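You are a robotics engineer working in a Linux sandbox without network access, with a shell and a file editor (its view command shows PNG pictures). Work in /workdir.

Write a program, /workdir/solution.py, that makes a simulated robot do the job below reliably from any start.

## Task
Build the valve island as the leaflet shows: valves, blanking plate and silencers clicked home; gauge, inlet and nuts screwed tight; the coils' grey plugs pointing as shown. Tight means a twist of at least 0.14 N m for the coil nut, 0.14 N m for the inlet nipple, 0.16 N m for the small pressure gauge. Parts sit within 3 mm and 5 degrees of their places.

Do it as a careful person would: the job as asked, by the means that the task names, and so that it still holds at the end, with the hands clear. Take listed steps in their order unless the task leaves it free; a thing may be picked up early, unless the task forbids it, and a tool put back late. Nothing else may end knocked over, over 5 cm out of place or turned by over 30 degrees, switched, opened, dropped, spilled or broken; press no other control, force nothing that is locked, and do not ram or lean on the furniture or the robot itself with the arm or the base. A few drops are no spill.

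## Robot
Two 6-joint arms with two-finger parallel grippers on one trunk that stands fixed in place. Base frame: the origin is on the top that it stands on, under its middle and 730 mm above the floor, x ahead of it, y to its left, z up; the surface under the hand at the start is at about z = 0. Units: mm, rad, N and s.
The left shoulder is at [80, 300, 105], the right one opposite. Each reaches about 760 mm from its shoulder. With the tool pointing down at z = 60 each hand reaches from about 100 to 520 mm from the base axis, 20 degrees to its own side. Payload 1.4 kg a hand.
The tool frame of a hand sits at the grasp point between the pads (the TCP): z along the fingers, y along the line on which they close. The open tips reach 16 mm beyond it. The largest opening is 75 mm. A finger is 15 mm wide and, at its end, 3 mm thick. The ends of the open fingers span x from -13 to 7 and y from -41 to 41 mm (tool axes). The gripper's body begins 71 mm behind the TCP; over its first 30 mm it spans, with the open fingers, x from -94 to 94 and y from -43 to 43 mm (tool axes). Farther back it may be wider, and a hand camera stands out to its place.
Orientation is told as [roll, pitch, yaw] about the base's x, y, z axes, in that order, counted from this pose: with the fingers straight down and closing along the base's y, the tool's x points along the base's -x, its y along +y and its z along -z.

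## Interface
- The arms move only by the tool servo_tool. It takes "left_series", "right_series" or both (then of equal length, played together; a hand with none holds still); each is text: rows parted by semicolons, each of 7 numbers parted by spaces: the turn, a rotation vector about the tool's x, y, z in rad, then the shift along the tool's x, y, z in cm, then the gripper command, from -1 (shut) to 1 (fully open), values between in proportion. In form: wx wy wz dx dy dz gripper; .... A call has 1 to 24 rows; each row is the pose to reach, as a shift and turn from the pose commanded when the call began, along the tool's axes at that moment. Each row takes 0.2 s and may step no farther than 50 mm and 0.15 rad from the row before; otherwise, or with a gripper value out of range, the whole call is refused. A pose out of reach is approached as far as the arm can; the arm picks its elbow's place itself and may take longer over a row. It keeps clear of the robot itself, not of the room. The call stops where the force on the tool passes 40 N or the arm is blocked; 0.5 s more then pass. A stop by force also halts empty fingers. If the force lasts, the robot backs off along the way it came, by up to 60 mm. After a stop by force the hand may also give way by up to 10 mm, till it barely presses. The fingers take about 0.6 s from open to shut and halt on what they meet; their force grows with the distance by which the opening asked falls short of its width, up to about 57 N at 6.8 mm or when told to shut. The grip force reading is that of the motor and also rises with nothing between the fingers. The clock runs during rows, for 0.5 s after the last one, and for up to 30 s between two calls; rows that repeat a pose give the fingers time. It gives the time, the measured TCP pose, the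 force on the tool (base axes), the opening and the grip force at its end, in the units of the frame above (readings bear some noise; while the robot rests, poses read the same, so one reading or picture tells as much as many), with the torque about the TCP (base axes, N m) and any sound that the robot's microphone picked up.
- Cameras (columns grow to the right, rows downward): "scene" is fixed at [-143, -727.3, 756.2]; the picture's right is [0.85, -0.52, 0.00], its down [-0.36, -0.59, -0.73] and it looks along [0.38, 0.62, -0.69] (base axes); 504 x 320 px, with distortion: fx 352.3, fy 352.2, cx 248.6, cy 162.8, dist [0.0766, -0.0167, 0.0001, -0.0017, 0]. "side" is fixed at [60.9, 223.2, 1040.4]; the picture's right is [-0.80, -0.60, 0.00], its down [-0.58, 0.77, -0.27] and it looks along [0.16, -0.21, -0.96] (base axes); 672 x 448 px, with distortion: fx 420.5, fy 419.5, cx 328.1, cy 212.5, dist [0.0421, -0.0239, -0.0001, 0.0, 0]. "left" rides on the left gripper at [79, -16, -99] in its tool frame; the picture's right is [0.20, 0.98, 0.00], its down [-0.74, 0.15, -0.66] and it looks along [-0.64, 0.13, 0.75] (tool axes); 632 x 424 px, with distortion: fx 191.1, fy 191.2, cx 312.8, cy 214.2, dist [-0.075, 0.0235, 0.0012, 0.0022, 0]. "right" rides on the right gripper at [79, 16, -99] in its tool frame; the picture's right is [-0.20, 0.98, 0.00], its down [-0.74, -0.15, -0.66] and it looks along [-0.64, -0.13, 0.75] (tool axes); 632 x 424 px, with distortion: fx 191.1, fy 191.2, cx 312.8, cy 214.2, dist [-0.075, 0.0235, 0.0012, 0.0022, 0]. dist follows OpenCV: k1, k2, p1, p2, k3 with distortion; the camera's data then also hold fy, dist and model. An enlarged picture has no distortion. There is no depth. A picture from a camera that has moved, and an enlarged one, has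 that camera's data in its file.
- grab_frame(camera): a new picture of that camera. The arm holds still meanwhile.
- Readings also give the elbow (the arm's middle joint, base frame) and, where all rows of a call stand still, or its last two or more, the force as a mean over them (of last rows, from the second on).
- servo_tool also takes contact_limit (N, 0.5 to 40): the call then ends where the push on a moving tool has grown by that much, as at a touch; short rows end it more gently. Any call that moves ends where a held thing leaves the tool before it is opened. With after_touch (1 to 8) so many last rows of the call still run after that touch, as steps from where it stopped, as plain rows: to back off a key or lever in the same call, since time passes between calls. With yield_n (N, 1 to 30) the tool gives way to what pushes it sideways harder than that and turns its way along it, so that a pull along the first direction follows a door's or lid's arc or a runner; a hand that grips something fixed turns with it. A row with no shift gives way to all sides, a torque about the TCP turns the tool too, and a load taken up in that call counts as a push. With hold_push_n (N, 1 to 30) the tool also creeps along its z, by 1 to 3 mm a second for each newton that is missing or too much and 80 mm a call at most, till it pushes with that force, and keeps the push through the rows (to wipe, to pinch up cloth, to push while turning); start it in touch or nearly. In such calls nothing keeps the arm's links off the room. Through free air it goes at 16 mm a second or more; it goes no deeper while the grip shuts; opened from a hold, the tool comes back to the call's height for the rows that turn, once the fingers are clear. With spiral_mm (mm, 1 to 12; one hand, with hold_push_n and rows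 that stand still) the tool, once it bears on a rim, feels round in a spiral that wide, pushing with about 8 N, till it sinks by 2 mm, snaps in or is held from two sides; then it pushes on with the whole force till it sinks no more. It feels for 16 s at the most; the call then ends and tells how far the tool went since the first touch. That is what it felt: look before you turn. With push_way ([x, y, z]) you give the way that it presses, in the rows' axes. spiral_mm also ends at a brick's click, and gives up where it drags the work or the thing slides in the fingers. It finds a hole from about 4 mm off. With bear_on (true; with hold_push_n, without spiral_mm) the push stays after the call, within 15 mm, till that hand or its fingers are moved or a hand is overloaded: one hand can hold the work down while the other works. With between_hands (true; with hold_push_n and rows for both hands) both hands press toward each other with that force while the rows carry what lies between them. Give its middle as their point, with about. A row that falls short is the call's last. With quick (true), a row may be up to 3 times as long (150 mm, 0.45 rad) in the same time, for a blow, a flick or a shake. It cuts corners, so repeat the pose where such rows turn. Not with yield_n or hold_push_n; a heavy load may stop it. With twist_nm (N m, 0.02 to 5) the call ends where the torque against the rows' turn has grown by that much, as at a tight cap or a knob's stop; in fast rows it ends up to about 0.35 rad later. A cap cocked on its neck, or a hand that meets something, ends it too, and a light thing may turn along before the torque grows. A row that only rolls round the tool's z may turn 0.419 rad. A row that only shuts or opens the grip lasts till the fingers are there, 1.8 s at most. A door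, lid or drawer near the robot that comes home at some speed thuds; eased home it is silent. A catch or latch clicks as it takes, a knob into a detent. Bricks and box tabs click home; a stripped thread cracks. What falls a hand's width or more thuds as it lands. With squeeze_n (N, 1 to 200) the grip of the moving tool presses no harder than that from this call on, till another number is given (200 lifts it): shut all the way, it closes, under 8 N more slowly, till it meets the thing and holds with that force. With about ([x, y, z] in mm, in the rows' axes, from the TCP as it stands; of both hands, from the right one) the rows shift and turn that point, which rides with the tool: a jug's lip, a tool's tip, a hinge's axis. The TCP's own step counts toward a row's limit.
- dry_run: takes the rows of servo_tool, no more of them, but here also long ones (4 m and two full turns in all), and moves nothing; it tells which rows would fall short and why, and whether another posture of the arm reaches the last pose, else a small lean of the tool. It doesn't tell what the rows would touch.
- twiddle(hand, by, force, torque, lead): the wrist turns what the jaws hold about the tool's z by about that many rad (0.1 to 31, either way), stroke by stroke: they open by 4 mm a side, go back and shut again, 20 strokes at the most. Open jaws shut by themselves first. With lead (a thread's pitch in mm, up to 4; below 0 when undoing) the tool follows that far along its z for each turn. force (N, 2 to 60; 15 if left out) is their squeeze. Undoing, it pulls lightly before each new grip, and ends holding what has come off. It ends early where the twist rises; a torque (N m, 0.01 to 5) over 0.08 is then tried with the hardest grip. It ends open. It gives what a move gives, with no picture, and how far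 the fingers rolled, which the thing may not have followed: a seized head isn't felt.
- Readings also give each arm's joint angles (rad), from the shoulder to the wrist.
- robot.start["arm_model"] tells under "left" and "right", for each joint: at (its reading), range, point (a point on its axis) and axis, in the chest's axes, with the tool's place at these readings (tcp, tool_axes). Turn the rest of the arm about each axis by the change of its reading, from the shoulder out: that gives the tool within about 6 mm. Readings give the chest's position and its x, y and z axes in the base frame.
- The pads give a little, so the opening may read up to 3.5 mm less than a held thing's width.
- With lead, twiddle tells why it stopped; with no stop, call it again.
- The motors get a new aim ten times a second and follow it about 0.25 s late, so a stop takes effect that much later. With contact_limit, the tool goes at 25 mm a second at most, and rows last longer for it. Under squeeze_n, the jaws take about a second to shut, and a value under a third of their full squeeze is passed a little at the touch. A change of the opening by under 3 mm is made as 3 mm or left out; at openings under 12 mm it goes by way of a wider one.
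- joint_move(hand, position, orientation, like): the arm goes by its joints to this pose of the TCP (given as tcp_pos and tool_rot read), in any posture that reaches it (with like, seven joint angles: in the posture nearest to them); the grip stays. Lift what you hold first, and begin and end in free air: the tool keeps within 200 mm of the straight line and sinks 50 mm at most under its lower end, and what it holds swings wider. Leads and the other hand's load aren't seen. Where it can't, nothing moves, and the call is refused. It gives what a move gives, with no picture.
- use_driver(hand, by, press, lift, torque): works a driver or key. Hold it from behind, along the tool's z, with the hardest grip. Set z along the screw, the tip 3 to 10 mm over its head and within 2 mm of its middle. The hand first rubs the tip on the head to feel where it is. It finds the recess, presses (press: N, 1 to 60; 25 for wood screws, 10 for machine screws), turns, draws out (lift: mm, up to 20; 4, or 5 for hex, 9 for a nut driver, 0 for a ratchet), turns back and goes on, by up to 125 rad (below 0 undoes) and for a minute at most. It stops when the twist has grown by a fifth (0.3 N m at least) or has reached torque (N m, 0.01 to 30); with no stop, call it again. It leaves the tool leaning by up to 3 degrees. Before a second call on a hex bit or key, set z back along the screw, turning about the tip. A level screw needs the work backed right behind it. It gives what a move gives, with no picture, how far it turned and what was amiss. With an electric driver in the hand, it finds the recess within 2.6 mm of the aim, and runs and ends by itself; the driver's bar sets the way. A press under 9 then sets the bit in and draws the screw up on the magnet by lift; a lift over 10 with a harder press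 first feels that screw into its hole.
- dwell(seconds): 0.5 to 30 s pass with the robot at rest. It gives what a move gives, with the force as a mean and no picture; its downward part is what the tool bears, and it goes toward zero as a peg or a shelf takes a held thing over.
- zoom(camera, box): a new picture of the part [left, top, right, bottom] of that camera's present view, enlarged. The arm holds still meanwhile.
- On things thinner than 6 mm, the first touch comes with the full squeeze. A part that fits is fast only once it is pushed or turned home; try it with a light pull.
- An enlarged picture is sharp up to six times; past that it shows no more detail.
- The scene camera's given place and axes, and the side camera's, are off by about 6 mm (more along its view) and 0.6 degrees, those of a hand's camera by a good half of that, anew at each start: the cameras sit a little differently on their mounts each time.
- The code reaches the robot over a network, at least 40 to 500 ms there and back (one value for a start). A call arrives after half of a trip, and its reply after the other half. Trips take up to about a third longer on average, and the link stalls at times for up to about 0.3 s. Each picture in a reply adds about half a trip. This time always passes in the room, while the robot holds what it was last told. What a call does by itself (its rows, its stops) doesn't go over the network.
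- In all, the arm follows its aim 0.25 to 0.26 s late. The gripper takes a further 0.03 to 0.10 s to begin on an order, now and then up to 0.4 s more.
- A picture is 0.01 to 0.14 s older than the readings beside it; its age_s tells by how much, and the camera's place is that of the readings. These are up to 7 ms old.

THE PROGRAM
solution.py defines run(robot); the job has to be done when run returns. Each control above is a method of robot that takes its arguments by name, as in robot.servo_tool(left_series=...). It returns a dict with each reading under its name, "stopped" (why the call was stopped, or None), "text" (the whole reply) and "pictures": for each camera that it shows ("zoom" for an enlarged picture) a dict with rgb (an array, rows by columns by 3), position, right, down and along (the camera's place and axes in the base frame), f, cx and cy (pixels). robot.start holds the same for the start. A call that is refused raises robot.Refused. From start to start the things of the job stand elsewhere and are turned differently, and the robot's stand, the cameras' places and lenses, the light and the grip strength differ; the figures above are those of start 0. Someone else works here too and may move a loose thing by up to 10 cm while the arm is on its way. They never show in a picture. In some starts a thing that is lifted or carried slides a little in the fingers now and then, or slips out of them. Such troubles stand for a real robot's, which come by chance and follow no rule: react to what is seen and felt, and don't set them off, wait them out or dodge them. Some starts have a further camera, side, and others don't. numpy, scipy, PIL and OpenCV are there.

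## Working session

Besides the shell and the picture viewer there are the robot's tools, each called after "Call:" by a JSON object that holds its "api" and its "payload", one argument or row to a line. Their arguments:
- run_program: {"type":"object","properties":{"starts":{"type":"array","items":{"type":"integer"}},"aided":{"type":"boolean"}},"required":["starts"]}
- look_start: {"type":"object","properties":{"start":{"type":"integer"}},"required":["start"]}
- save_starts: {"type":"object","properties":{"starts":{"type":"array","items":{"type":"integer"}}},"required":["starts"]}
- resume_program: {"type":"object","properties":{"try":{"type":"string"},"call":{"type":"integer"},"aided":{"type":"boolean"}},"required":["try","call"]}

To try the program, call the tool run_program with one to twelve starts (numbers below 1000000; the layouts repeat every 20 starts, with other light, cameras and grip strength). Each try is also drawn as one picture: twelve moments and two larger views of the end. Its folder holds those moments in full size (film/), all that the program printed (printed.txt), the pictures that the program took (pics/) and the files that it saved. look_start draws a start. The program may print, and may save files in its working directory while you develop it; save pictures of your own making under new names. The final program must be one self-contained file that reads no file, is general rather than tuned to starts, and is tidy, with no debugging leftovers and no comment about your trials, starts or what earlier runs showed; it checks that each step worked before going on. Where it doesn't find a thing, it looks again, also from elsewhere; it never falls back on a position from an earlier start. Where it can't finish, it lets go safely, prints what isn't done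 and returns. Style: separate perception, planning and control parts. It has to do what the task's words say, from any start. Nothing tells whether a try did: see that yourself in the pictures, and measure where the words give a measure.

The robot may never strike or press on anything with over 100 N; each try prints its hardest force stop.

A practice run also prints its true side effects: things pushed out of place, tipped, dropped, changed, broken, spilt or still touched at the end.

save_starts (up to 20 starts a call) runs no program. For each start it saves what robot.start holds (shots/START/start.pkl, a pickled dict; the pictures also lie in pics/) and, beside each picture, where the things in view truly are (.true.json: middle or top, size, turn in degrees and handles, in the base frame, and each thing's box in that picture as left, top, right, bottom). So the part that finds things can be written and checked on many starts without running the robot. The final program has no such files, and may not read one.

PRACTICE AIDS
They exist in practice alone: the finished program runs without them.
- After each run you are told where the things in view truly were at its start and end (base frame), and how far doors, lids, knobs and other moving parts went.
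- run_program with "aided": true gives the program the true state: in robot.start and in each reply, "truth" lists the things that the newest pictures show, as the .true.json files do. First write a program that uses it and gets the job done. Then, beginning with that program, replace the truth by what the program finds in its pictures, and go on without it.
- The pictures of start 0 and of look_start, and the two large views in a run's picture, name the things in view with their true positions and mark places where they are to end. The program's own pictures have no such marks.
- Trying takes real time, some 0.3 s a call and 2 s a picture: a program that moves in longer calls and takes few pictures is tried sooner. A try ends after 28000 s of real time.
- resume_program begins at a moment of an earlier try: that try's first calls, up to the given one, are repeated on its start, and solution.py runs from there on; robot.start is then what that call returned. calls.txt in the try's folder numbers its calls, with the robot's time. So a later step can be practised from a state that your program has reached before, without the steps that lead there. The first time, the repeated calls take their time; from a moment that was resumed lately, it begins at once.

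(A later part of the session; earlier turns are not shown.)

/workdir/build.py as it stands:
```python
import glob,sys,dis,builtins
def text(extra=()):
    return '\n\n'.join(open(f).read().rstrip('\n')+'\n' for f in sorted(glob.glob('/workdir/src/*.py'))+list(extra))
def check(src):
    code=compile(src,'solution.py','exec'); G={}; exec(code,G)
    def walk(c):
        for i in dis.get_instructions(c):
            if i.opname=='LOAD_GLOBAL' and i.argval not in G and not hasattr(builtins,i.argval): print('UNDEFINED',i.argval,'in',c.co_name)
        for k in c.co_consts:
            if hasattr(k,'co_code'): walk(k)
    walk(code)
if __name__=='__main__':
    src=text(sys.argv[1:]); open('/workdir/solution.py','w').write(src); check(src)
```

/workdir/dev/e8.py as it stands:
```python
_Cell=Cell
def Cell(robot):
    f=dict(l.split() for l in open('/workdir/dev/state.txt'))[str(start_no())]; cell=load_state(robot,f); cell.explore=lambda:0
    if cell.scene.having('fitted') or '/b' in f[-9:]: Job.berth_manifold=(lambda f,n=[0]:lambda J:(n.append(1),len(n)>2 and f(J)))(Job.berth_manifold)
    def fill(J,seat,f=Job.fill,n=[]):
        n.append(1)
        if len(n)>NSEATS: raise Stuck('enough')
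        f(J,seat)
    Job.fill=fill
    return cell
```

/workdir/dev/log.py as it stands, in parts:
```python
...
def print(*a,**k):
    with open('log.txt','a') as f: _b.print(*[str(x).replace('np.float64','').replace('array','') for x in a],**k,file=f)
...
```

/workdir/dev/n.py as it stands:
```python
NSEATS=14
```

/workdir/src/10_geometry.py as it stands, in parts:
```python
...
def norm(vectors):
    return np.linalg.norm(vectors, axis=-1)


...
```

```bash
cd /workdir && cut -c1-200 runs/053_start121/log.txt | sed -n 1,48p; echo; cut -c1-200 runs/053_start122/log.txt | sed -n 1,16p
```

```text
   found 14 err [-1.18 -3.4  -0.22] [1.27 2.58 3.59]
slid r [343. -77.] 176 -> [215.  10.] 139 got [216.   7.] 143
slid r [216.   7.] 143 -> [215.  10.] 134 got [218.  11.] 139
[168 t313] gauge r SEAT c2 w40 [0. 0.] [ 478. -387.   33.]
gauge: the gauge is not where it was
    refit 0.75 -0.03 d18.0
  searched [184] [[ 478. -387.   33.]] missing []
check gauge 
[191 t350] gauge r stage [ 412. -161.   20.] c15 w40 [45. 38.] [ 467. -375.   20.]
    refit 0.90 0.82 d1.7 gap38.6 <<200 stopped in row 5 (right hand): the held thing left the tool; the commanded pose is now the measured one>>
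  GO FAILED the right arm was stopped: stopped in row 5 (right hand): the held thing left the tool; the commanded pose is now the measured one right [-0.21  0.18  1.92  0.51 -0.52 -0.11] [ 0.11  0.68 
gauge: the right arm was stopped: stopped in row 5 (right hand): the held thing left the tool; the commanded pose is now the measured one
  searched [215] [[ 461. -303.   65.]] missing []
check gauge 
[215 t379] gauge r stage [ 412. -161.   20.] c15 w40 [45. 38.] [ 467. -324.   20.]
    refit 0.87 0.85 d1.6 gap38.6
[235 t406] gauge r stage [ 388. -180.    3.] c7 w40 [38.  5.] [ 400. -140.   20.]
    refit 0.97 0.70 d4.9 gap38.2
[254 t427] gauge r SEAT c3 w40 [47.  0.] [ 370. -180.   19.]
    refit 0.95 0.80 d1.5 gap38.6 (1.6 1.6 19.3) (-1.0 0.0 4.1) 2.6:4 2.6:8 2.6:3 2.6:7 2.6:9 2.6:7 2.6:7 2.6:3 2.6:7 2.6:37 | 47 seated 0.95 0.51 z0.5 yaw-1.0
[334 t557] inlet nipple r stage [ 400. -157.   10.] c16 w42 [22. 23.] [ 410. -528.   19.]
    refit 0.86 0.98 d1.3 gap41.0
[354 t583] inlet nipple l stage [350. 280.   9.] c10 w11 [45. 45.] [ 400. -140.   10.]
    refit 0.89 0.60 d4.7 gap9.8
[376 t611] inlet nipple l SEAT c3 w11 [0. 0.] [350. 280.  26.]
    refit 0.86 0.96 d2.8 gap10.5 (-1.4 -2.2 19.0) (0.3 0.0 6.0) 1.4:-2 2.3:6 2.3:4 2.3:3 2.3:1 2.3:2 2.3:4 2.3:2 2.3:0 2.3:3 2.3:0 2.3:5 <<466 stopped in row 19 (left hand): the held thing left the to
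[524 t806] silencer r stage [ 399. -196.    8.] c11 w15 [0. 0.] [ 447. -446.   16.]
    refit 0.86 0.92 d3.3 gap14.4
[544 t825] silencer l SEAT c4 w15 [45. 45.] [ 370. -180.    7.]
    refit 0.78 0.70 d6.6 gap13.7 (-1.2 2.2 19.8) (-1.3 -1.4 4.0) p8 (-1.2 -1.2 4.0) <563 heard: snap> p15 seated 0.79 0.03 z2.8 yaw-0.4
  searched [578] [[ 531. -307.    7.]] missing []
[578 t900] silencer r stage [ 377. -371.   17.] c14 w49 [38. 38.] [ 531. -308.    7.]
    refit 0.85 0.33 d2.7 gap48.8
[598 t928] silencer r SEAT c6 w15 [45. 45.] [ 350. -390.   16.]
    refit 0.82 0.81 d6.1 gap13.7 (-1.9 1.9 21.8) (-0.2 -0.2 4.2) p8 (-0.1 -0.2 3.3) <616 heard: snap> p15 seated 0.76 -0.09 z2.6 yaw-0.1
[620 t968] blue valve l stage [ 370. -180.   -0.] c8 w58 [45. 38.] [335. 101.  21.]
    refit 0.80 0.87 d1.2 gap57.7
[641 t995] blue valve r SEAT c2 w58 [0. 0.] [ 370. -180.   17.]
    refit 0.82 1.00 d2.7 gap57.7 (2.8 0.8 18.1) (-0.7 0.1 5.9) p8 (-0.6 0.1 5.6) p15 (-0.2 0.0 3.5) <662 heard: snap> p21 seated 0.85 0.95 z0.0 yaw-0.1
[666 t1041] red valve l stage [ 410. -210.   -0.] c10 w58 [23. 53.] [239. 319.  21.]
    refit 0.81 0.91 d1.7 gap57.7
[688 t1069] red valve r SEAT c2 w58 [0. 0.] [ 410. -210.   17.]
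    refit 0.83 0.95 d4.9 gap57.7 (1.5 1.4 17.9) (-0.9 3.0 7.8) (-0.2 0.1 5.3) p8 (-0.2 0.1 4.9) p15 (-0.0 0.2 3.9) <714 heard: snap> p21 seated 0.88 0.76 z0.2 yaw-0.2
[718 t1116] blanking plate r SEAT c4 w24 [0. 0.] [ 386. -287.   17.]
    refit 0.94 0.86 d2.7 gap24.2 (0.7 -1.3 20.2) (-2.0 0.3 10.2) (0.5 1.4 3.3) p8 (0.4 1.3 3.1) <742 heard: snap> p15 seated 0.88 0.94 z0.3 yaw0.6
[746 t1153] green valve l SEAT c2 w58 [0. 0.] [319. 214.  26.]
    refit 0.83 1.00 d3.3 gap57.7 (1.8 -3.2 19.7) (0.7 0.3 5.8) p8 (0.3 0.2 6.0) p15 (-0.1 0.1 3.6) <766 heard: snap> p21 seated 0.86 0.79 z0.2 yaw-0.3
[770 t1187] coil l SEAT c3 w43 [22. 22.] [443. 131.  23.]

   found 14 err [-0.19  0.03 -0.56] [2.   1.52 0.81]
slid l [243. -85.] -13 -> [200. -35.] -59 got [209. -44.] -51
slid r [209. -44.] -51 -> [200. -35.] -61 got [204. -32.] -58
[168 t302] gauge r SEAT c3 w40 [0. 0.] [ 317. -353.   33.]
gauge: the gauge is not where it was
    refit 0.14 -0.96 d9.1
  searched [185] [[ 317. -353.   33.]] missing []
check gauge 
[192 t334] gauge r stage [349.  31.  20.] c14 w40 [52. 37.] [ 277. -418.   20.]
    refit 0.91 0.77 d2.6 gap38.5
[212 t360] gauge l stage [370. -23.   3.] c8 w40 [ 0. 43.] [370.  19.  20.]
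    refit 0.82 0.83 d6.5 gap38.6 HELD 0.76 d4.5 a1
[233 t380] gauge r SEAT c2 w40 [47.  0.] [370. -41.  19.]
    refit 0.95 0.77 d4.7 gap38.4 HELD 0.93 d4.1 a2 (2.5 -0.5 10.0) (0.5 -0.4 4.2) 2.3:9 2.6:3 2.6:3 2.6:5 2.6:7 2.6:5 2.6:5 2.6:5 2.6:5 2.6:14 | 32 57 seated 0.97 0.53 z0.3 yaw-0.6
[316 t508] inlet nipple r stage [350. -91.  -0.] c15 w11 [54. 38.] [ 383. -480.   19.]
    refit 0.93 0.56 d2.9 gap10.7
```

```bash
cd /workdir && python build.py && cp solution.py backup/solution_054.py && cp -r src backup/src_054 && grep -n -E "open\(|pickle|import " solution.py && wc solution.py && md5sum solution.py
```

```text
11:from collections import Counter
12:from contextlib import suppress
13:from dataclasses import dataclass, field
14:from functools import cache, cached_property, lru_cache
15:from itertools import product
17:import cv2
18:import numpy as np
19:from scipy.spatial import ConvexHull, cKDTree
20:from scipy.spatial.transform import Rotation
742:    def open(self):
  3152  17264 153479 solution.py
272cc1fcf2ad6ed9b2d4085f105a0028  solution.py
```

Call:
{"api": "run_program", "payload": {
  "starts": [126,127,128,129,130,131]
}}

```text
start 126: the program ran to its end; ended at 2524 s after 1221 calls; force stops 0; side effects: none; picture: runs/054_start126/film.png
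truly, at the start (base frame, mm): valve manifold middle [259.0, -1.0, 20.0], turned -170.0 degrees; solenoid coil middle [321.0, 268.0, 23.0], turned -71.0 degrees; solenoid coil middle [341.0, 172.0, 23.0], turned -128.0 degrees; solenoid coil middle [434.0, 161.0, 23.0], turned 84.0 degrees; blue valve middle [270.0, 195.0, 43.0], turned -90.0 degrees; coil nut middle [206.0, -308.0, 15.0], turned 112.0 degrees; red valve middle [277.0, 388.0, 22.0], turned 90.0 degrees; green valve middle [235.0, 261.0, 22.0], turned 109.0 degrees; coil nut middle [279.0, -480.0, 15.0], turned -116.0 degrees; blanking plate middle [331.0, -234.0, 13.0], turned -98.0 degrees; silencer middle [315.0, -352.0, 17.0], turned 64.0 degrees; silencer middle [443.0, -358.0, 8.0], turned -18.0 degrees; inlet nipple middle [425.0, -276.0, 19.0], turned 65.0 degrees; small pressure gauge middle [292.0, -414.0, 27.0], turned 53.0 degrees; valve board middle [315.0, 265.0, 10.0], turned -90.0 degrees; fittings board middle [292.0, -378.0, 13.0], turned -91.0 degrees
truly, at the end (base frame, mm): valve manifold middle [222.0, 7.0, 20.0], turned 138.0 degrees; solenoid coil middle [232.0, -32.0, 76.0], turned 138.0 degrees; solenoid coil middle [169.0, 24.0, 76.0], turned 140.0 degrees; solenoid coil middle [263.0, -59.0, 76.0], turned 136.0 degrees; blue valve middle [278.0, -43.0, 66.0], turned 139.0 degrees; coil nut middle [237.0, -26.0, 96.0], turned -80.0 degrees; red valve middle [247.0, -15.0, 66.0], turned 138.0 degrees; coil nut middle [269.0, -53.0, 96.0], turned -154.0 degrees; green valve middle [184.0, 41.0, 66.0], turned 138.0 degrees; coil nut middle [175.0, 30.0, 96.0], turned -163.0 degrees; blanking plate middle [215.0, 13.0, 40.0], turned 138.0 degrees; silencer middle [142.0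, 49.0, 45.0], turned 23.0 degrees; silencer middle [170.0, 81.0, 45.0], turned 125.0 degrees; inlet nipple middle [129.0, 89.0, 45.0], turned 109.0 degrees; small pressure gauge middle [313.0, -74.0, 42.0], turned -50.0 degrees; fittings board middle [292.0, -378.0, 13.0], turned -91.0 degrees
coil nut: the right arm was stopped: stopped in row 14 (right hand): the held thing left the tool; the commanded pose is now the measured one
The valve island is built.

start 127: the program ran to its end; ended at 2403 s after 1069 calls; force stops 0; side effects: none; picture: runs/054_start127/film.png
truly, at the start (base frame, mm): valve manifold middle [284.0, 45.0, 20.0], turned -13.0 degrees; solenoid coil middle [438.0, 242.0, 23.0], turned -5.0 degrees; solenoid coil middle [369.0, 482.0, 16.0], turned 76.0 degrees; solenoid coil middle [513.0, 221.0, 12.0], turned -96.0 degrees; blue valve middle [320.0, 245.0, 43.0], turned -90.0 degrees; coil nut middle [310.0, -189.0, 15.0], turned 83.0 degrees; red valve middle [260.0, 438.0, 22.0], turned 116.0 degrees; coil nut middle [310.0, -152.0, 6.0], turned 71.0 degrees; green valve middle [320.0, 315.0, 43.0], turned -90.0 degrees; coil nut middle [339.0, -320.0, 15.0], turned -94.0 degrees; blanking plate middle [331.0, -451.0, 13.0], turned -95.0 degrees; silencer middle [490.0, -306.0, 17.0], turned 177.0 degrees; silencer middle [377.0, -319.0, 17.0], turned 5.0 degrees; inlet nipple middle [386.0, -380.0, 19.0], turned 151.0 degrees; small pressure gauge middle [504.0, -425.0, 18.0], turned 41.0 degrees; fittings board middle [365.0, -305.0, 13.0], turned -90.0 degrees
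truly, at the end (base frame, mm): valve manifold middle [253.0, -8.0, 20.0], turned -31.0 degrees; solenoid coil middle [200.0, 49.0, 76.0], turned -30.0 degrees; solenoid coil middle [236.0, 28.0, 76.0], turned -31.0 degrees; solenoid coil middle [308.0, -15.0, 76.0], turned -29.0 degrees; blue valve middle [188.0, 30.0, 66.0], turned -31.0 degrees; coil nut middle [232.0, 21.0, 96.0], turned -131.0 degrees; red valve middle [225.0, 9.0, 66.0], turned -31.0 degrees; coil nut middle [304.0, -22.0, 96.0], turned -124.0 degrees; green valve middle [296.0, -34.0, 66.0], turned -32.0 degrees; coil nut middle [195.0, 42.0, 96.0], turned -48.0 degrees; blanking plate middle [260.0, -13.0, 40.0], turned 149.0 degrees; silencer middle [339.0, -35.0, 45.0], turned -71.0 degrees; silencer middle [317.0, -71.0, 45.0], turned -50.0 degrees; inlet nipple middle [359.0, -72.0, 45.0], turned -121.0 degrees; small pressure gauge middle [148.0, 54.0, 42.0], turned 40.0 degrees; fittings board middle [365.0, -305.0, 13.0], turned -90.0 degrees
gauge: the gauge is not where it was
The valve island is built.

start 128: the program ran to its end; ended at 2224 s after 1082 calls; force stops 0; side effects: none; picture: runs/054_start128/film.png
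truly, at the start (base frame, mm): valve manifold middle [334.0, -33.0, 20.0], turned -3.0 degrees; solenoid coil middle [464.0, 408.0, 23.0], turned -125.0 degrees; solenoid coil middle [348.0, 414.0, 23.0], turned -45.0 degrees; solenoid coil middle [394.0, 228.0, 23.0], turned -175.0 degrees; blue valve middle [296.0, 195.0, 22.0], turned -139.0 degrees; coil nut middle [326.0, -176.0, 11.0], turned 149.0 degrees; red valve middle [259.0, 383.0, 22.0], turned 148.0 degrees; coil nut middle [272.0, -272.0, 15.0], turned 1.0 degrees; green valve middle [290.0, 288.0, 22.0], turned 128.0 degrees; coil nut middle [365.0, -297.0, 15.0], turned -112.0 degrees; blanking plate middle [356.0, -423.0, 17.0], turned -161.0 degrees; silencer middle [445.0, -292.0, 17.0], turned 174.0 degrees; silencer middle [541.0, -418.0, 8.0], turned -20.0 degrees; inlet nipple middle [503.0, -232.0, 10.0], turned -157.0 degrees; small pressure gauge middle [473.0, -191.0, 27.0], turned -6.0 degrees; valve board middle [367.0, 299.0, 10.0], turned -88.0 degrees
truly, at the end (base frame, mm): valve manifold middle [220.0, -25.0, 20.0], turned -46.0 degrees; solenoid coil middle [212.0, 14.0, 76.0], turned -47.0 degrees; solenoid coil middle [183.0, 44.0, 76.0], turned -46.0 degrees; solenoid coil middle [271.0, -47.0, 76.0], turned -46.0 degrees; blue valve middle [168.0, 29.0, 66.0], turned -46.0 degrees; coil nut middle [265.0, -52.0, 96.0], turned -49.0 degrees; red valve middle [197.0, -1.0, 66.0], turned -46.0 degrees; coil nut middle [178.0, 38.0, 96.0], turned 163.0 degrees; green valve middle [255.0, -62.0, 66.0], turned -46.0 degrees; coil nut middle [207.0, 8.0, 96.0], turned -103.0 degrees; blanking plate middle [226.0, -32.0, 40.0], turned 134.0 degrees; silencer middle [266.0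, -103.0, 45.0], turned -63.0 degrees; silencer middle [296.0, -74.0, 45.0], turned 33.0 degrees; inlet nipple middle [306.0, -115.0, 45.0], turned -16.0 degrees; small pressure gauge middle [135.0, 62.0, 42.0], turned -7.0 degrees; valve board middle [367.0, 299.0, 10.0], turned -88.0 degrees
The valve island is built.

start 129: the program ran to its end; ended at 2543 s after 1133 calls; force stops 0; side effects: none; picture: runs/054_start129/film.png
truly, at the start (base frame, mm): valve manifold middle [303.0, 49.0, 20.0], turned 1.0 degrees; solenoid coil middle [378.0, 336.0, 23.0], turned 41.0 degrees; solenoid coil middle [501.0, 419.0, 16.0], turned -95.0 degrees; solenoid coil middle [458.0, 233.0, 23.0], turned -121.0 degrees; blue valve middle [276.0, 246.0, 22.0], turned 129.0 degrees; coil nut middle [258.0, -241.0, 15.0], turned -82.0 degrees; red valve middle [282.0, 407.0, 22.0], turned 9.0 degrees; coil nut middle [327.0, -173.0, 11.0], turned -27.0 degrees; green valve middle [311.0, 312.0, 43.0], turned -88.0 degrees; coil nut middle [490.0, -407.0, 15.0], turned 67.0 degrees; blanking plate middle [329.0, -356.0, 17.0], turned -91.0 degrees; silencer middle [509.0, -293.0, 8.0], turned 14.0 degrees; silencer middle [417.0, -195.0, 17.0], turned -116.0 degrees; inlet nipple middle [377.0, -211.0, 19.0], turned 83.0 degrees; small pressure gauge middle [387.0, -342.0, 24.0], turned 18.0 degrees; valve board middle [356.0, 314.0, 10.0], turned -88.0 degrees
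truly, at the end (base frame, mm): valve manifold middle [220.0, -27.0, 20.0], turned -50.0 degrees; solenoid coil middle [188.0, 45.0, 76.0], turned -49.0 degrees; solenoid coil middle [269.0, -52.0, 76.0], turned -50.0 degrees; solenoid coil middle [215.0, 12.0, 76.0], turned -49.0 degrees; blue valve middle [171.0, 30.0, 66.0], turned -50.0 degrees; coil nut middle [182.0, 39.0, 96.0], turned 49.0 degrees; red valve middle [199.0, -2.0, 66.0], turned -49.0 degrees; coil nut middle [264.0, -57.0, 96.0], turned -105.0 degrees; green valve middle [253.0, -66.0, 66.0], turned -50.0 degrees; coil nut middle [209.0, 7.0, 96.0], turned 100.0 degrees; blanking plate middle [226.0, -34.0, 40.0], turned -49.0 degrees; silencer middle [261.0, -108.0, 45.0], turned -171.0 degrees; silencer middle [293.0, -80.0, 45.0], turned 43.0 degrees; inlet nipple middle [300.0, -121.0, 45.0], turned -80.0 degrees; small pressure gauge middle [141.0, 66.0, 42.0], turned 173.0 degrees; valve board middle [356.0, 314.0, 10.0], turned -88.0 degrees
blanking plate: the right arm was stopped: stopped in row 10 (right hand): the held thing left the tool; the commanded pose is now the measured one
The valve island is built.

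start 130: the program ran to its end; ended at 2403 s after 1144 calls; force stops 0; side effects: none; picture: runs/054_start130/film.png
truly, at the start (base frame, mm): valve manifold middle [232.0, 6.0, 20.0], turned 139.0 degrees; solenoid coil middle [404.0, 426.0, 23.0], turned -50.0 degrees; solenoid coil middle [361.0, 363.0, 23.0], turned -162.0 degrees; solenoid coil middle [443.0, 278.0, 23.0], turned 3.0 degrees; blue valve middle [247.0, 237.0, 22.0], turned 166.0 degrees; coil nut middle [252.0, -191.0, 10.0], turned -171.0 degrees; red valve middle [205.0, 434.0, 22.0], turned 90.0 degrees; green valve middle [273.0, 310.0, 43.0], turned -90.0 degrees; coil nut middle [339.0, -393.0, 15.0], turned -5.0 degrees; blanking plate middle [443.0, -260.0, 17.0], turned -124.0 degrees; silencer middle [450.0, -414.0, 17.0], turned 82.0 degrees; silencer middle [422.0, -208.0, 17.0], turned 172.0 degrees; inlet nipple middle [338.0, -235.0, 19.0], turned -5.0 degrees; small pressure gauge middle [286.0, -390.0, 27.0], turned 174.0 degrees; valve board middle [318.0, 310.0, 10.0], turned -90.0 degrees; fittings board middle [323.0, -324.0, 13.0], turned -84.0 degrees
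truly, at the end (base frame, mm): valve manifold middle [235.0, 21.0, 20.0], turned 144.0 degrees; solenoid coil middle [181.0, 34.0, 76.0], turned 144.0 degrees; solenoid coil middle [283.0, -41.0, 76.0], turned 144.0 degrees; solenoid coil middle [249.0, -16.0, 76.0], turned 144.0 degrees; blue valve middle [296.0, -23.0, 66.0], turned 144.0 degrees; coil nut middle [186.0, 40.0, 96.0], turned 28.0 degrees; red valve middle [262.0, 2.0, 66.0], turned 143.0 degrees; coil nut middle [288.0, -34.0, 96.0], turned 33.0 degrees; green valve middle [194.0, 51.0, 66.0], turned 144.0 degrees; coil nut middle [254.0, -10.0, 96.0], turned 74.0 degrees; blanking plate middle [228.0, 27.0, 40.0], turned -36.0 degrees; silencer middle [177.0, 90.0, 45.0], turned 59.0 degrees; silencer middle [152.0, 56.0, 45.0], turned 49.0 degrees; inlet nipple middle [135.0, 95.0, 45.0], turned -66.0 degrees; small pressure gauge middle [334.0, -51.0, 42.0], turned -7.0 degrees; fittings board middle [323.0, -324.0, 13.0], turned -84.0 degrees
coil: the coil is not where it was
The valve island is built.

start 131: the program ran to its end; ended at 2242 s after 1079 calls; force stops 0; side effects: none; picture: runs/054_start131/film.png
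truly, at the start (base frame, mm): valve manifold middle [370.0, -76.0, 20.0], turned -173.0 degrees; solenoid coil middle [457.0, 316.0, 23.0], turned -13.0 degrees; solenoid coil middle [467.0, 213.0, 23.0], turned 2.0 degrees; solenoid coil middle [414.0, 158.0, 23.0], turned -19.0 degrees; blue valve middle [285.0, 143.0, 23.0], turned -90.0 degrees; coil nut middle [262.0, -225.0, 6.0], turned 30.0 degrees; red valve middle [267.0, 390.0, 22.0], turned 83.0 degrees; coil nut middle [285.0, -292.0, 15.0], turned -143.0 degrees; green valve middle [295.0, 226.0, 22.0], turned 101.0 degrees; coil nut middle [371.0, -392.0, 15.0], turned 151.0 degrees; blanking plate middle [490.0, -290.0, 17.0], turned -88.0 degrees; silencer middle [352.0, -474.0, 17.0], turned -60.0 degrees; silencer middle [379.0, -289.0, 17.0], turned -137.0 degrees; inlet nipple middle [499.0, -353.0, 19.0], turned -33.0 degrees; small pressure gauge middle [500.0, -483.0, 27.0], turned -29.0 degrees; valve board middle [365.0, 265.0, 10.0], turned -90.0 degrees
truly, at the end (base frame, mm): valve manifold middle [218.0, 3.0, 20.0], turned 136.0 degrees; solenoid coil middle [226.0, -36.0, 76.0], turned 136.0 degrees; solenoid coil middle [165.0, 22.0, 76.0], turned 136.0 degrees; solenoid coil middle [257.0, -65.0, 76.0], turned 137.0 degrees; blue valve middle [272.0, -49.0, 66.0], turned 136.0 degrees; coil nut middle [262.0, -59.0, 96.0], turned 91.0 degrees; red valve middle [242.0, -20.0, 66.0], turned 136.0 degrees; coil nut middle [232.0, -30.0, 96.0], turned -144.0 degrees; green valve middle [181.0, 38.0, 66.0], turned 136.0 degrees; coil nut middle [171.0, 28.0, 96.0], turned 24.0 degrees; blanking plate middle [211.0, 9.0, 40.0], turned -44.0 degrees; silencer middle [168.0, 79.0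, 45.0], turned 51.0 degrees; silencer middle [139.0, 48.0, 45.0], turned -73.0 degrees; inlet nipple middle [128.0, 88.0, 45.0], turned -73.0 degrees; small pressure gauge middle [306.0, -82.0, 42.0], turned -111.0 degrees; black plug middle [256.0, 429.0, 7.0], turned 90.0 degrees
coil: the coil lies otherwise than thought
The valve island is built.
```

```bash
cd /workdir; ls runs/054_start126 runs/054_start126/film | head -40; ls runs/054_start126/pics | tail -5; head -3 runs/054_start126/calls.txt | cut -c1-300; tail -3 runs/054_start126/calls.txt | cut -c1-300; grep -l "truly" -r runs/054_start126 | head
```

```text
runs/054_start126:
calls.txt
film
film.png
pics
printed.txt
solution.py

runs/054_start126/film:
00_0s.png
01_48s.png
02_109s.png
03_227s.png
04_386s.png
05_598s.png
06_820s.png
07_1011s.png
08_1244s.png
09_1698s.png
10_2091s.png
11_2524s.png
991_zoom.png
995_zoom.json
995_zoom.png
999_zoom.json
999_zoom.png
1 2.2 s servo_tool
2 4.5 s servo_tool
3 6.6 s servo_tool
1219 2519.8 s servo_tool
1220 2520.0 s zoom
1221 2524.3 s servo_tool
```

Call:
{"api": "run_program", "payload": {
  "starts": [132,133,134,135,136,137]
}}

```text
start 132: the program ran to its end; ended at 2303 s after 1127 calls; force stops 0; side effects: none; picture: runs/055_start132/film.png
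truly, at the start (base frame, mm): valve manifold middle [317.0, -1.0, 20.0], turned 139.0 degrees; solenoid coil middle [506.0, 458.0, 12.0], turned -40.0 degrees; solenoid coil middle [413.0, 352.0, 23.0], turned -119.0 degrees; solenoid coil middle [425.0, 216.0, 23.0], turned -135.0 degrees; blue valve middle [342.0, 226.0, 22.0], turned 27.0 degrees; coil nut middle [316.0, -192.0, 15.0], turned -30.0 degrees; red valve middle [267.0, 410.0, 22.0], turned -14.0 degrees; coil nut middle [263.0, -231.0, 15.0], turned -52.0 degrees; green valve middle [334.0, 298.0, 22.0], turned -4.0 degrees; coil nut middle [414.0, -441.0, 11.0], turned -100.0 degrees; blanking plate middle [465.0, -204.0, 17.0], turned 21.0 degrees; silencer middle [411.0, -201.0, 17.0], turned -179.0 degrees; silencer middle [384.0, -277.0, 17.0], turned 63.0 degrees; inlet nipple middle [392.0, -340.0, 19.0], turned 165.0 degrees; small pressure gauge middle [463.0, -298.0, 27.0], turned -5.0 degrees; valve board middle [365.0, 315.0, 10.0], turned -90.0 degrees
truly, at the end (base frame, mm): valve manifold middle [239.0, 20.0, 20.0], turned 147.0 degrees; solenoid coil middle [184.0, 29.0, 76.0], turned 147.0 degrees; solenoid coil middle [290.0, -39.0, 76.0], turned 146.0 degrees; solenoid coil middle [254.0, -17.0, 76.0], turned 147.0 degrees; blue valve middle [302.0, -21.0, 66.0], turned 147.0 degrees; coil nut middle [259.0, -10.0, 96.0], turned -22.0 degrees; red valve middle [266.0, 2.0, 66.0], turned 147.0 degrees; coil nut middle [294.0, -33.0, 96.0], turned 54.0 degrees; green valve middle [196.0, 48.0, 66.0], turned 147.0 degrees; coil nut middle [188.0, 36.0, 96.0], turned 147.0 degrees; blanking plate middle [231.0, 25.0, 40.0], turned 147.0 degrees; silencer middle [153.0, 50.0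, 45.0], turned -54.0 degrees; silencer middle [176.0, 85.0, 45.0], turned 91.0 degrees; inlet nipple middle [135.0, 87.0, 45.0], turned 58.0 degrees; small pressure gauge middle [341.0, -46.0, 42.0], turned 136.0 degrees; fittings board middle [364.0, -308.0, 13.0], turned -92.0 degrees
red valve: the left arm was stopped: stopped in row 9 (left hand): the held thing left the tool; the commanded pose is now the measured one
The valve island is built.

start 133: the program ran to its end; ended at 2335 s after 1062 calls; force stops 0; side effects: none; picture: runs/055_start133/film.png
truly, at the start (base frame, mm): valve manifold middle [224.0, -122.0, 20.0], turned 175.0 degrees; solenoid coil middle [381.0, 246.0, 23.0], turned -116.0 degrees; solenoid coil middle [357.0, 139.0, 23.0], turned -179.0 degrees; solenoid coil middle [316.0, 252.0, 23.0], turned 97.0 degrees; blue valve middle [249.0, 64.0, 22.0], turned -4.0 degrees; coil nut middle [161.0, -397.0, 15.0], turned -24.0 degrees; red valve middle [171.0, 209.0, 22.0], turned -147.0 degrees; coil nut middle [221.0, -368.0, 15.0], turned -152.0 degrees; green valve middle [235.0, 162.0, 43.0], turned -93.0 degrees; coil nut middle [384.0, -357.0, 15.0], turned 82.0 degrees; blanking plate middle [240.0, -581.0, 17.0], turned -158.0 degrees; silencer middle [302.0, -576.0, 17.0], turned -175.0 degrees; silencer middle [320.0, -315.0, 10.0], turned 176.0 degrees; inlet nipple middle [293.0, -488.0, 19.0], turned 169.0 degrees; small pressure gauge middle [374.0, -444.0, 27.0], turned -56.0 degrees; fittings board middle [264.0, -460.0, 13.0], turned -87.0 degrees
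truly, at the end (base frame, mm): valve manifold middle [242.0, -59.0, 20.0], turned -174.0 degrees; solenoid coil middle [319.0, -73.0, 76.0], turned -174.0 degrees; solenoid coil middle [278.0, -77.0, 76.0], turned -175.0 degrees; solenoid coil middle [193.0, -86.0, 76.0], turned -176.0 degrees; blue valve middle [317.0, -51.0, 66.0], turned -174.0 degrees; coil nut middle [193.0, -78.0, 96.0], turned -154.0 degrees; red valve middle [275.0, -56.0, 66.0], turned -174.0 degrees; coil nut middle [318.0, -65.0, 96.0], turned 45.0 degrees; green valve middle [191.0, -64.0, 66.0], turned -175.0 degrees; coil nut middle [276.0, -69.0, 96.0], turned -91.0 degrees; blanking plate middle [233.0, -60.0, 40.0], turned -175.0 degrees; silencer middle [153.0, -47.0, 45.0], turned 46.0 degrees; silencer middle [157.0, -88.0, 45.0], turned 141.0 degrees; inlet nipple middle [119.0, -71.0, 45.0], turned -24.0 degrees; small pressure gauge middle [364.0, -47.0, 42.0], turned 52.0 degrees; black hose middle [261.0, 347.0, 4.0]
coil nut: the coil nut is not where it was
The valve island is built.

start 134: the program ran to its end; ended at 2458 s after 1153 calls; force stops 0; side effects: none; picture: runs/055_start134/film.png
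truly, at the start (base frame, mm): valve manifold middle [359.0, 11.0, 20.0], turned 113.0 degrees; solenoid coil middle [359.0, 263.0, 23.0], turned 46.0 degrees; solenoid coil middle [388.0, 436.0, 23.0], turned -60.0 degrees; solenoid coil middle [477.0, 327.0, 23.0], turned -158.0 degrees; blue valve middle [294.0, 232.0, 22.0], turned 54.0 degrees; coil nut middle [278.0, -203.0, 15.0], turned 11.0 degrees; red valve middle [252.0, 369.0, 22.0], turned -138.0 degrees; coil nut middle [339.0, -266.0, 15.0], turned 151.0 degrees; green valve middle [320.0, 315.0, 43.0], turned -90.0 degrees; coil nut middle [385.0, -174.0, 11.0], turned 39.0 degrees; blanking plate middle [319.0, -350.0, 17.0], turned 105.0 degrees; silencer middle [465.0, -201.0, 17.0], turned 161.0 degrees; silencer middle [466.0, -324.0, 17.0], turned 168.0 degrees; inlet nipple middle [390.0, -425.0, 19.0], turned 158.0 degrees; small pressure gauge middle [487.0, -384.0, 27.0], turned 115.0 degrees; valve board middle [365.0, 315.0, 10.0], turned -90.0 degrees
truly, at the end (base frame, mm): valve manifold middle [235.0, 19.0, 20.0], turned 148.0 degrees; solenoid coil middle [180.0, 28.0, 76.0], turned 147.0 degrees; solenoid coil middle [251.0, -17.0, 76.0], turned 147.0 degrees; solenoid coil middle [286.0, -40.0, 76.0], turned 146.0 degrees; blue valve middle [298.0, -21.0, 66.0], turned 147.0 degrees; coil nut middle [255.0, -11.0, 96.0], turned 91.0 degrees; red valve middle [263.0, 1.0, 66.0], turned 148.0 degrees; coil nut middle [291.0, -33.0, 96.0], turned -29.0 degrees; green valve middle [192.0, 46.0, 66.0], turned 148.0 degrees; coil nut middle [184.0, 34.0, 96.0], turned 129.0 degrees; blanking plate middle [227.0, 24.0, 40.0], turned -33.0 degrees; silencer middle [172.0, 84.0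, 45.0], turned 47.0 degrees; silencer middle [149.0, 48.0, 45.0], turned 29.0 degrees; inlet nipple middle [130.0, 85.0, 45.0], turned -2.0 degrees; small pressure gauge middle [338.0, -47.0, 42.0], turned 174.0 degrees; valve board middle [365.0, 315.0, 10.0], turned -90.0 degrees
The valve island is built.

start 135: the program ran to its end; ended at 2449 s after 1169 calls; force stops 0; side effects: none; picture: runs/055_start135/film.png
truly, at the start (base frame, mm): valve manifold middle [289.0, 45.0, 20.0], turned -9.0 degrees; solenoid coil middle [416.0, 412.0, 23.0], turned 146.0 degrees; solenoid coil middle [395.0, 267.0, 23.0], turned 134.0 degrees; solenoid coil middle [330.0, 286.0, 23.0], turned -171.0 degrees; blue valve middle [263.0, 246.0, 22.0], turned -114.0 degrees; coil nut middle [235.0, -139.0, 15.0], turned -100.0 degrees; red valve middle [275.0, 457.0, 22.0], turned 153.0 degrees; coil nut middle [268.0, -186.0, 15.0], turned -150.0 degrees; green valve middle [252.0, 335.0, 22.0], turned 89.0 degrees; coil nut middle [452.0, -146.0, 11.0], turned 151.0 degrees; blanking plate middle [270.0, -335.0, 17.0], turned -90.0 degrees; silencer middle [303.0, -283.0, 17.0], turned 53.0 degrees; silencer middle [253.0, -277.0, 17.0], turned 11.0 degrees; inlet nipple middle [422.0, -266.0, 19.0], turned 160.0 degrees; small pressure gauge middle [288.0, -413.0, 20.0], turned -4.0 degrees; fittings board middle [315.0, -255.0, 13.0], turned -90.0 degrees
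truly, at the end (base frame, mm): valve manifold middle [262.0, -49.0, 20.0], turned 9.0 degrees; solenoid coil middle [184.0, -38.0, 76.0], turned 9.0 degrees; solenoid coil middle [226.0, -32.0, 76.0], turned 9.0 degrees; solenoid coil middle [309.0, -19.0, 76.0], turned 8.0 degrees; blue valve middle [188.0, -60.0, 66.0], turned 9.0 degrees; coil nut middle [227.0, -40.0, 96.0], turned 14.0 degrees; red valve middle [230.0, -54.0, 66.0], turned 8.0 degrees; coil nut middle [186.0, -46.0, 96.0], turned -28.0 degrees; green valve middle [312.0, -41.0, 66.0], turned 8.0 degrees; coil nut middle [310.0, -27.0, 96.0], turned -114.0 degrees; blanking plate middle [271.0, -47.0, 40.0], turned 9.0 degrees; silencer middle [346.0, -15.0, 45.0], turned 58.0 degrees; silencer middle [352.0, -56.0, 45.0], turned -56.0 degrees; inlet nipple middle [385.0, -30.0, 45.0], turned -22.0 degrees; small pressure gauge middle [142.0, -67.0, 42.0], turned -100.0 degrees; valve board middle [317.0, 361.0, 10.0], turned -89.0 degrees
gauge: the gauge is not where it was
The valve island is built.

start 136: the program ran to its end; ended at 2752 s after 1186 calls; force stops 0; side effects: none; picture: runs/055_start136/film.png
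truly, at the start (base frame, mm): valve manifold middle [307.0, 20.0, 20.0], turned -174.0 degrees; solenoid coil middle [343.0, 190.0, 23.0], turned -126.0 degrees; solenoid coil middle [426.0, 227.0, 23.0], turned -169.0 degrees; solenoid coil middle [408.0, 431.0, 23.0], turned -103.0 degrees; blue valve middle [245.0, 165.0, 13.0], turned -90.0 degrees; coil nut middle [247.0, -286.0, 15.0], turned -109.0 degrees; red valve middle [216.0, 354.0, 22.0], turned 87.0 degrees; coil nut middle [224.0, -212.0, 15.0], turned 48.0 degrees; green valve middle [228.0, 263.0, 22.0], turned -143.0 degrees; coil nut middle [395.0, -319.0, 15.0], turned -109.0 degrees; blanking plate middle [331.0, -268.0, 17.0], turned 173.0 degrees; silencer middle [359.0, -195.0, 16.0], turned 25.0 degrees; silencer middle [279.0, -430.0, 17.0], turned -43.0 degrees; inlet nipple middle [292.0, -364.0, 19.0], turned 158.0 degrees; small pressure gauge middle [432.0, -422.0, 27.0], turned -140.0 degrees; fittings board middle [310.0, -314.0, 13.0], turned -93.0 degrees
truly, at the end (base frame, mm): valve manifold middle [231.0, 22.0, 20.0], turned 150.0 degrees; solenoid coil middle [176.0, 28.0, 76.0], turned 151.0 degrees; solenoid coil middle [285.0, -35.0, 76.0], turned 147.0 degrees; solenoid coil middle [248.0, -14.0, 76.0], turned 149.0 degrees; blue valve middle [296.0, -16.0, 66.0], turned 150.0 degrees; coil nut middle [289.0, -28.0, 96.0], turned -72.0 degrees; red valve middle [259.0, 5.0, 66.0], turned 150.0 degrees; coil nut middle [253.0, -7.0, 96.0], turned -162.0 degrees; green valve middle [186.0, 47.0, 66.0], turned 150.0 degrees; coil nut middle [180.0, 35.0, 96.0], turned 12.0 degrees; blanking plate middle [223.0, 26.0, 40.0], turned -30.0 degrees; silencer middle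 [144.0, 47.0, 45.0], turned 33.0 degrees; silencer middle [165.0, 84.0, 45.0], turned 43.0 degrees; inlet nipple middle [123.0, 83.0, 45.0], turned 120.0 degrees; small pressure gauge middle [337.0, -39.0, 42.0], turned 116.0 degrees; fittings board middle [310.0, -314.0, 13.0], turned -93.0 degrees
blanking plate: the blanking plate is not where it was
The valve island is built.

start 137: the program ran to its end; ended at 2244 s after 1089 calls; force stops 0; side effects: none; picture: runs/055_start137/film.png
truly, at the start (base frame, mm): valve manifold middle [286.0, -60.0, 20.0], turned -42.0 degrees; solenoid coil middle [462.0, 129.0, 16.0], turned 33.0 degrees; solenoid coil middle [438.0, 305.0, 23.0], turned 147.0 degrees; solenoid coil middle [446.0, 238.0, 23.0], turned -121.0 degrees; blue valve middle [307.0, 176.0, 22.0], turned -95.0 degrees; coil nut middle [274.0, -335.0, 15.0], turned 174.0 degrees; red valve middle [308.0, 292.0, 22.0], turned -110.0 degrees; coil nut middle [311.0, -244.0, 15.0], turned -14.0 degrees; green valve middle [307.0, 240.0, 22.0], turned 86.0 degrees; coil nut middle [404.0, -488.0, 11.0], turned 10.0 degrees; blanking plate middle [338.0, -431.0, 17.0], turned -71.0 degrees; silencer middle [458.0, -513.0, 8.0], turned -62.0 degrees; silencer middle [444.0, -356.0, 17.0], turned 161.0 degrees; inlet nipple middle [369.0, -255.0, 19.0], turned 78.0 degrees; small pressure gauge middle [362.0, -328.0, 27.0], turned 94.0 degrees; valve board middle [350.0, 269.0, 10.0], turned -90.0 degrees
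truly, at the end (base frame, mm): valve manifold middle [243.0, -50.0, 20.0], turned 9.0 degrees; solenoid coil middle [207.0, -33.0, 76.0], turned 9.0 degrees; solenoid coil middle [166.0, -39.0, 76.0], turned 8.0 degrees; solenoid coil middle [290.0, -20.0, 76.0], turned 7.0 degrees; blue valve middle [169.0, -61.0, 66.0], turned 9.0 degrees; coil nut middle [208.0, -41.0, 96.0], turned -43.0 degrees; red valve middle [211.0, -54.0, 66.0], turned 8.0 degrees; coil nut middle [167.0, -47.0, 96.0], turned -22.0 degrees; green valve middle [293.0, -42.0, 66.0], turned 9.0 degrees; coil nut middle [292.0, -28.0, 96.0], turned 58.0 degrees; blanking plate middle [252.0, -48.0, 40.0], turned 8.0 degrees; silencer middle [327.0, -16.0, 45.0], turned -32.0 degrees; silencer middle [333.0, -57.0, 45.0], turned -39.0 degrees; inlet nipple middle [366.0, -31.0, 45.0], turned -22.0 degrees; small pressure gauge middle [123.0, -68.0, 42.0], turned -176.0 degrees; black plug middle [256.0, 429.0, 7.0], turned 90.0 degrees
green valve: the green valve is not where it was
The valve island is built.
```

```bash
cd /workdir && cat > /tmp/meas.py <<'EOF'
import numpy as np
# manifold | coils | blue, red, green, plate (x,y,z,yaw) | nuts, silencers, nipple, gauge (x,y,z)
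D={
126:"222 7 138|232 -32 76 138;169 24 76 140;263 -59 76 136|278 -43 66 139;247 -15 66 138;184 41 66 138;215 13 40 138|237 -26 96;269 -53 96;175 30 96|142 49 45;170 81 45|129 89 45|313 -74 42",
127:"253 -8 -31|200 49 76 -30;236 28 76 -31;308 -15 76 -29|188 30 66 -31;225 9 66 -31;296 -34 66 -32;260 -13 40 149|232 21 96;304 -22 96;195 42 96|339 -35 45;317 -71 45|359 -72 45|148 54 42",
128:"220 -25 -46|212 14 76 -47;183 44 76 -46;271 -47 76 -46|168 29 66 -46;197 -1 66 -46;255 -62 66 -46;226 -32 40 134|265 -52 96;178 38 96;207 8 96|266 -103 45;296 -74 45|306 -115 45|135 62 42",
129:"220 -27 -50|188 45 76 -49;269 -52 76 -50;215 12 76 -49|171 30 66 -50;199 -2 66 -49;253 -66 66 -50;226 -34 40 -49|182 39 96;264 -57 96;209 7 96|261 -108 45;293 -80 45|300 -121 45|141 66 42",
130:"235 21 144|181 34 76 144;283 -41 76 144;249 -16 76 144|296 -23 66 144;262 2 66 143;194 51 66 144;228 27 40 -36|186 40 96;288 -34 96;254 -10 96|177 90 45;152 56 45|135 95 45|334 -51 42",
131:"218 3 136|226 -36 76 136;165 22 76 136;257 -65 76 137|272 -49 66 136;242 -20 66 136;181 38 66 136;211 9 40 -44|262 -59 96;232 -30 96;171 28 96|168 79 45;139 48 45|128 88 45|306 -82 42",
132:"239 20 147|184 29 76 147;290 -39 76 146;254 -17 76 147|302 -21 66 147;266 2 66 147;196 48 66 147;231 25 40 147|259 -10 96;294 -33 96;188 36 96|153 50 45;176 85 45|135 87 45|341 -46 42",
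133:"242 -59 -174|319 -73 76 -174;278 -77 76 -175;193 -86 76 -176|317 -51 66 -174;275 -56 66 -174;191 -64 66 -175;233 -60 40 -175|193 -78 96;318 -65 96;276 -69 96|153 -47 45;157 -88 45|119 -71 45|364 -47 42",
134:"235 19 148|180 28 76 147;251 -17 76 147;286 -40 76 146|298 -21 66 147;263 1 66 148;192 46 66 148;227 24 40 -33|255 -11 96;291 -33 96;184 34 96|172 84 45;149 48 45|130 85 45|338 -47 42",
135:"262 -49 9|184 -38 76 9;226 -32 76 9;309 -19 76 8|188 -60 66 9;230 -54 66 8;312 -41 66 8;271 -47 40 9|227 -40 96;186 -46 96;310 -27 96|346 -15 45;352 -56 45|385 -30 45|142 -67 42",
136:"231 22 150|176 28 76 151;285 -35 76 147;248 -14 76 149|296 -16 66 150;259 5 66 150;186 47 66 150;223 26 40 -30|289 -28 96;253 -7 96;180 35 96|144 47 45;165 84 45|123 83 45|337 -39 42",
137:"243 -50 9|207 -33 76 9;166 -39 76 8;290 -20 76 7|169 -61 66 9;211 -54 66 8;293 -42 66 9;252 -48 40 8|208 -41 96;167 -47 96;292 -28 96|327 -16 45;333 -57 45|366 -31 45|123 -68 42"}
S=[-75,-33,51]
W=[[(x,22,76) for x in S],[(-75,0,66),(-33,0,66),(51,0,66),(9,0,40)],[(x,14.1,96) for x in S],[(88,21,45),(88,-21,45)],[(124,0,45)],[(-122,0,42)]]
for s,t in D.items():
    G=[[np.array(p.split(),float) for p in g.split(';')] for g in t.split('|')]; x,y,a=G[0][0]; c,n=np.cos(np.radians(a)),np.sin(np.radians(a)); d=[];ang=[]
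    for k,(g,w) in enumerate(zip(G[1:],W)):
        L=np.array([[c*(p[0]-x)+n*(p[1]-y),-n*(p[0]-x)+c*(p[1]-y),p[2]] for p in g]); M=np.linalg.norm(L[:,None]-np.array(w),axis=2)
        d+=list(M.diagonal() if k==1 else M.min(0))
        for i,p in enumerate(g):
            if len(p)>3: per=180 if (k,i)==(1,3) else 360; ang.append(abs((p[3]-a+per/2)%per-per/2))
    print(s,len(d),'parts, worst %.1f mm, %.0f deg'%(max(d),max(ang)))
EOF
python /tmp/meas.py; cat dev/res.sh; ls runs/053_start124/*.st; tail -12 runs/053_start124/log.txt | cut -c1-200; tail -3 runs/053_start124/states.txt; tail -2 runs/053_start124/calls.txt; grep -n "def save_state" -A32 dev/log.py
```

```text
126 14 parts, worst 1.4 mm, 2 deg
127 14 parts, worst 1.2 mm, 2 deg
128 14 parts, worst 0.9 mm, 1 deg
129 14 parts, worst 1.0 mm, 1 deg
130 14 parts, worst 1.2 mm, 1 deg
131 14 parts, worst 1.5 mm, 1 deg
132 14 parts, worst 0.9 mm, 1 deg
133 14 parts, worst 1.1 mm, 2 deg
134 14 parts, worst 1.4 mm, 2 deg
135 14 parts, worst 1.2 mm, 1 deg
136 14 parts, worst 1.2 mm, 3 deg
137 14 parts, worst 1.3 mm, 2 deg
# usage: res.sh 022_start30 s2 [more pairs]  -> builds the resume program and tells the call numbers
cd /workdir; : > dev/state.txt
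while [ $# -gt 1 ]; do s=${1##*start}; echo "${s%%_*} /workdir/runs/$1/$2.st" >> dev/state.txt; echo $1 $(grep -h "state $2 " runs/$1/*.txt | tail -1); shift 2; done
echo "NSEATS=${N:-14}" > dev/n.py; python build.py dev/log.py dev/x.py dev/n.py dev/e8.py
runs/053_start124/a.st
runs/053_start124/b168.st
runs/053_start124/m271.st
runs/053_start124/m393.st
runs/053_start124/m413.st
runs/053_start124/m457.st
runs/053_start124/m529.st
runs/053_start124/m548.st
runs/053_start124/s0.st
runs/053_start124/s1.st
runs/053_start124/s10.st
runs/053_start124/s11.st
runs/053_start124/s12.st
runs/053_start124/s13.st
runs/053_start124/s2.st
runs/053_start124/s3.st
runs/053_start124/s4.st
runs/053_start124/s5.st
runs/053_start124/s6.st
runs/053_start124/s7.st
runs/053_start124/s8.st
runs/053_start124/s9.st
    refit 0.81 1.00 d0.8 gap19.6 (-0.6 1.7 23.6) (-1.1 -0.3 5.2) 2.6:1 2.6:3 2.6:4 2.6:7 2.6:3 2.6:1 2.6:7 2.6:8 2.6:4 2.6:15 | 11 18 23 25 33 37 seated 0.83 0.73 z1.1 yaw-0.2
[776 t1203] coil nut r SEAT c4 w20 [0. 0.] [ 256. -199.   15.]
    refit 0.82 0.97 d0.4 gap19.4 (0.3 2.5 19.8) (-0.4 -0.2 4.2) 2.6:1 2.6:4 2.6:8 2.6:6 2.6:4 2.6:3 2.6:7 2.6:5 2.6:6 2.6:20 | 20 21 34 seated 0.85 0.73 z1.5 yaw-0.3
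[859 t1405] coil nut l SEAT c5 w20 [39.  0.] [ 188. -173.   11.]
    refit 0.88 0.72 d6.4 gap19.6 (3.4 -1.7 19.0) (0.1 -0.1 5.1) 2.6:9 2.6:0 2.6:5 2.6:3 2.6:5 2.6:3 2.6:6 2.6:4 2.6:5 2.6:10 2.6:13 <<944 stopped in row 15 (left hand): the held thing left the tool; t
check coil seated 0.74 0.21 z-0.9 yaw2.6
check coil seated 0.74 0.53 z-1.0 yaw3.2 seated 0.74 0.55 z-1.0 yaw3.3 gap43.9 (0.0 0.1 0.4) seated 0.75 0.55 z-0.7 yaw2.4
check coil nut DRIFT5.2 seated 0.84 0.80 z1.3 yaw0.2 seated 0.84 0.79 z1.3 yaw0.8 gap19.2 2.6:16 | 19 13 23 33 27 20 11 17 32 28 26 16 38 seated 0.81 0.71 z0.4 yaw1.2
check coil seated 0.75 0.54 z-0.7 yaw1.0
check coil seated 0.75 0.36 z-0.7 yaw1.0
The valve island is built.
END 1076 t 1806 cpu 169 mb 492
state s11 call 776
state s12 call 859
state s13 call 998
1075 2093.2 s zoom
1076 2101.3 s servo_tool
22:def save_state(cell,name):
23-    sc=cell.scene; th=lambda t:t and (kname(t),t.place,t.state,SEATS.index(t.seat) if t.seat else None)
24-    pickle.dump(dict(n=NCALL[0],arms=[{k:v for k,v in vars(a).items() if k not in('robot',)} for a in cell.arms],boards=[th(b) for b in sc.boards],leaflet=th(sc.leaflet),table=th(sc.table),manifold=th(sc.manifold),parts=[th(p) for p in sc.parts],clutter=sc.clutter),open(name+'.st','wb'))
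25-    open('states.txt','a').write('state %s call %d\n'%(name,NCALL[0]))
26-def load_state(robot,f):
27-    D=pickle.load(open(f,'rb')); C_=globals().get('_Cell',Cell); cell=C_.__new__(C_); cell.arms=[]; NCALL[0]=D['n']
28-    for d in D['arms']: a=Arm.__new__(Arm); vars(a).update(d); a.mishaps=[]; a.robot=robot; cell.arms.append(a)
29-    sc=cell.scene=Scene(cell.arms); K={k.name:k for k in NEEDED}
30-    th=lambda t:t and (Thing(K[t[0]].shape,t[1],K[t[0]],t[2],None if t[3] is None else SEATS[t[3]]) if t[0] in K else Thing(globals()[t[0]],t[1]))
31-    sc.boards=[th(b) for b in D['boards']]; sc.leaflet,sc.table,sc.manifold=th(D['leaflet']),th(D['table']),th(D['manifold']); sc.parts=[th(p) for p in D['parts']]; sc.clutter=D['clutter']; sc.unexplored=[]
32-    return cell
33-def start_no(): return int(os.getcwd().split('start')[-1].split('_')[0])
34-def mid(p): return carry(p.place,(p.shape.corners.min(0)+p.shape.corners.max(0))/2)
35-def check_found(sc):
36-    from truth import truth
37-    used=set(); E=[]
38-    for t in truth(start_no()%20):
39-        if max(t['size'])>100: continue
40-        c=[p for p in sc.parts if p.kind.name.split()[-1] in t['name'].split()[-1] and norm(mid(p)-t['centre'])<14]
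41-        if not c: print('   MISS',t['name'],t['centre'],t['tilt']); continue
42-        p=c[0]; used.add(id(p)); dt=np.degrees(tilt_of(p.place))-t['tilt']; E.append(mid(p)-t['centre'])
43-        if p.kind is NUT_KIND: dt=min(abs(dt),abs(180-np.degrees(tilt_of(p.place))-t['tilt']))
44-        if abs(dt)>8: print('   TILT',t['name'],t['centre'],t['tilt'],round(dt))
45-    for p in sc.parts:
46-        if id(p) not in used: print('   FALSE',p.kind.name,mid(p))
47-    print('   found',len(sc.parts),'err',np.mean(E,0),np.abs(E-np.mean(E,0)).max(0))
48-def show(tag,P,things):
49-    im=np.ascontiguousarray(P.rgb[...,::-1])
50-    for n,(sh,place) in enumerate(things):
51-        C=inverse(P.camera)@place; Q=carry(C,sh.points[sh.visible_edges(inverse(C)[:3,3])]); Q=Q[Q[:,2]>10]
52-        for u,v in P.pixels(Q):
53-            if abs(u)<5000 and abs(v)<5000: cv2.circle(im,(int(round(u*16)),int(round(v*16))),12,((255,0,255),(0,255,255),(255,255,0))[min(n,2)],-1,cv2.LINE_AA,4)
54-    os.makedirs('s',exist_ok=True); cv2.imwrite('s/%04d_%s.jpg'%(P.n,tag),im)
```

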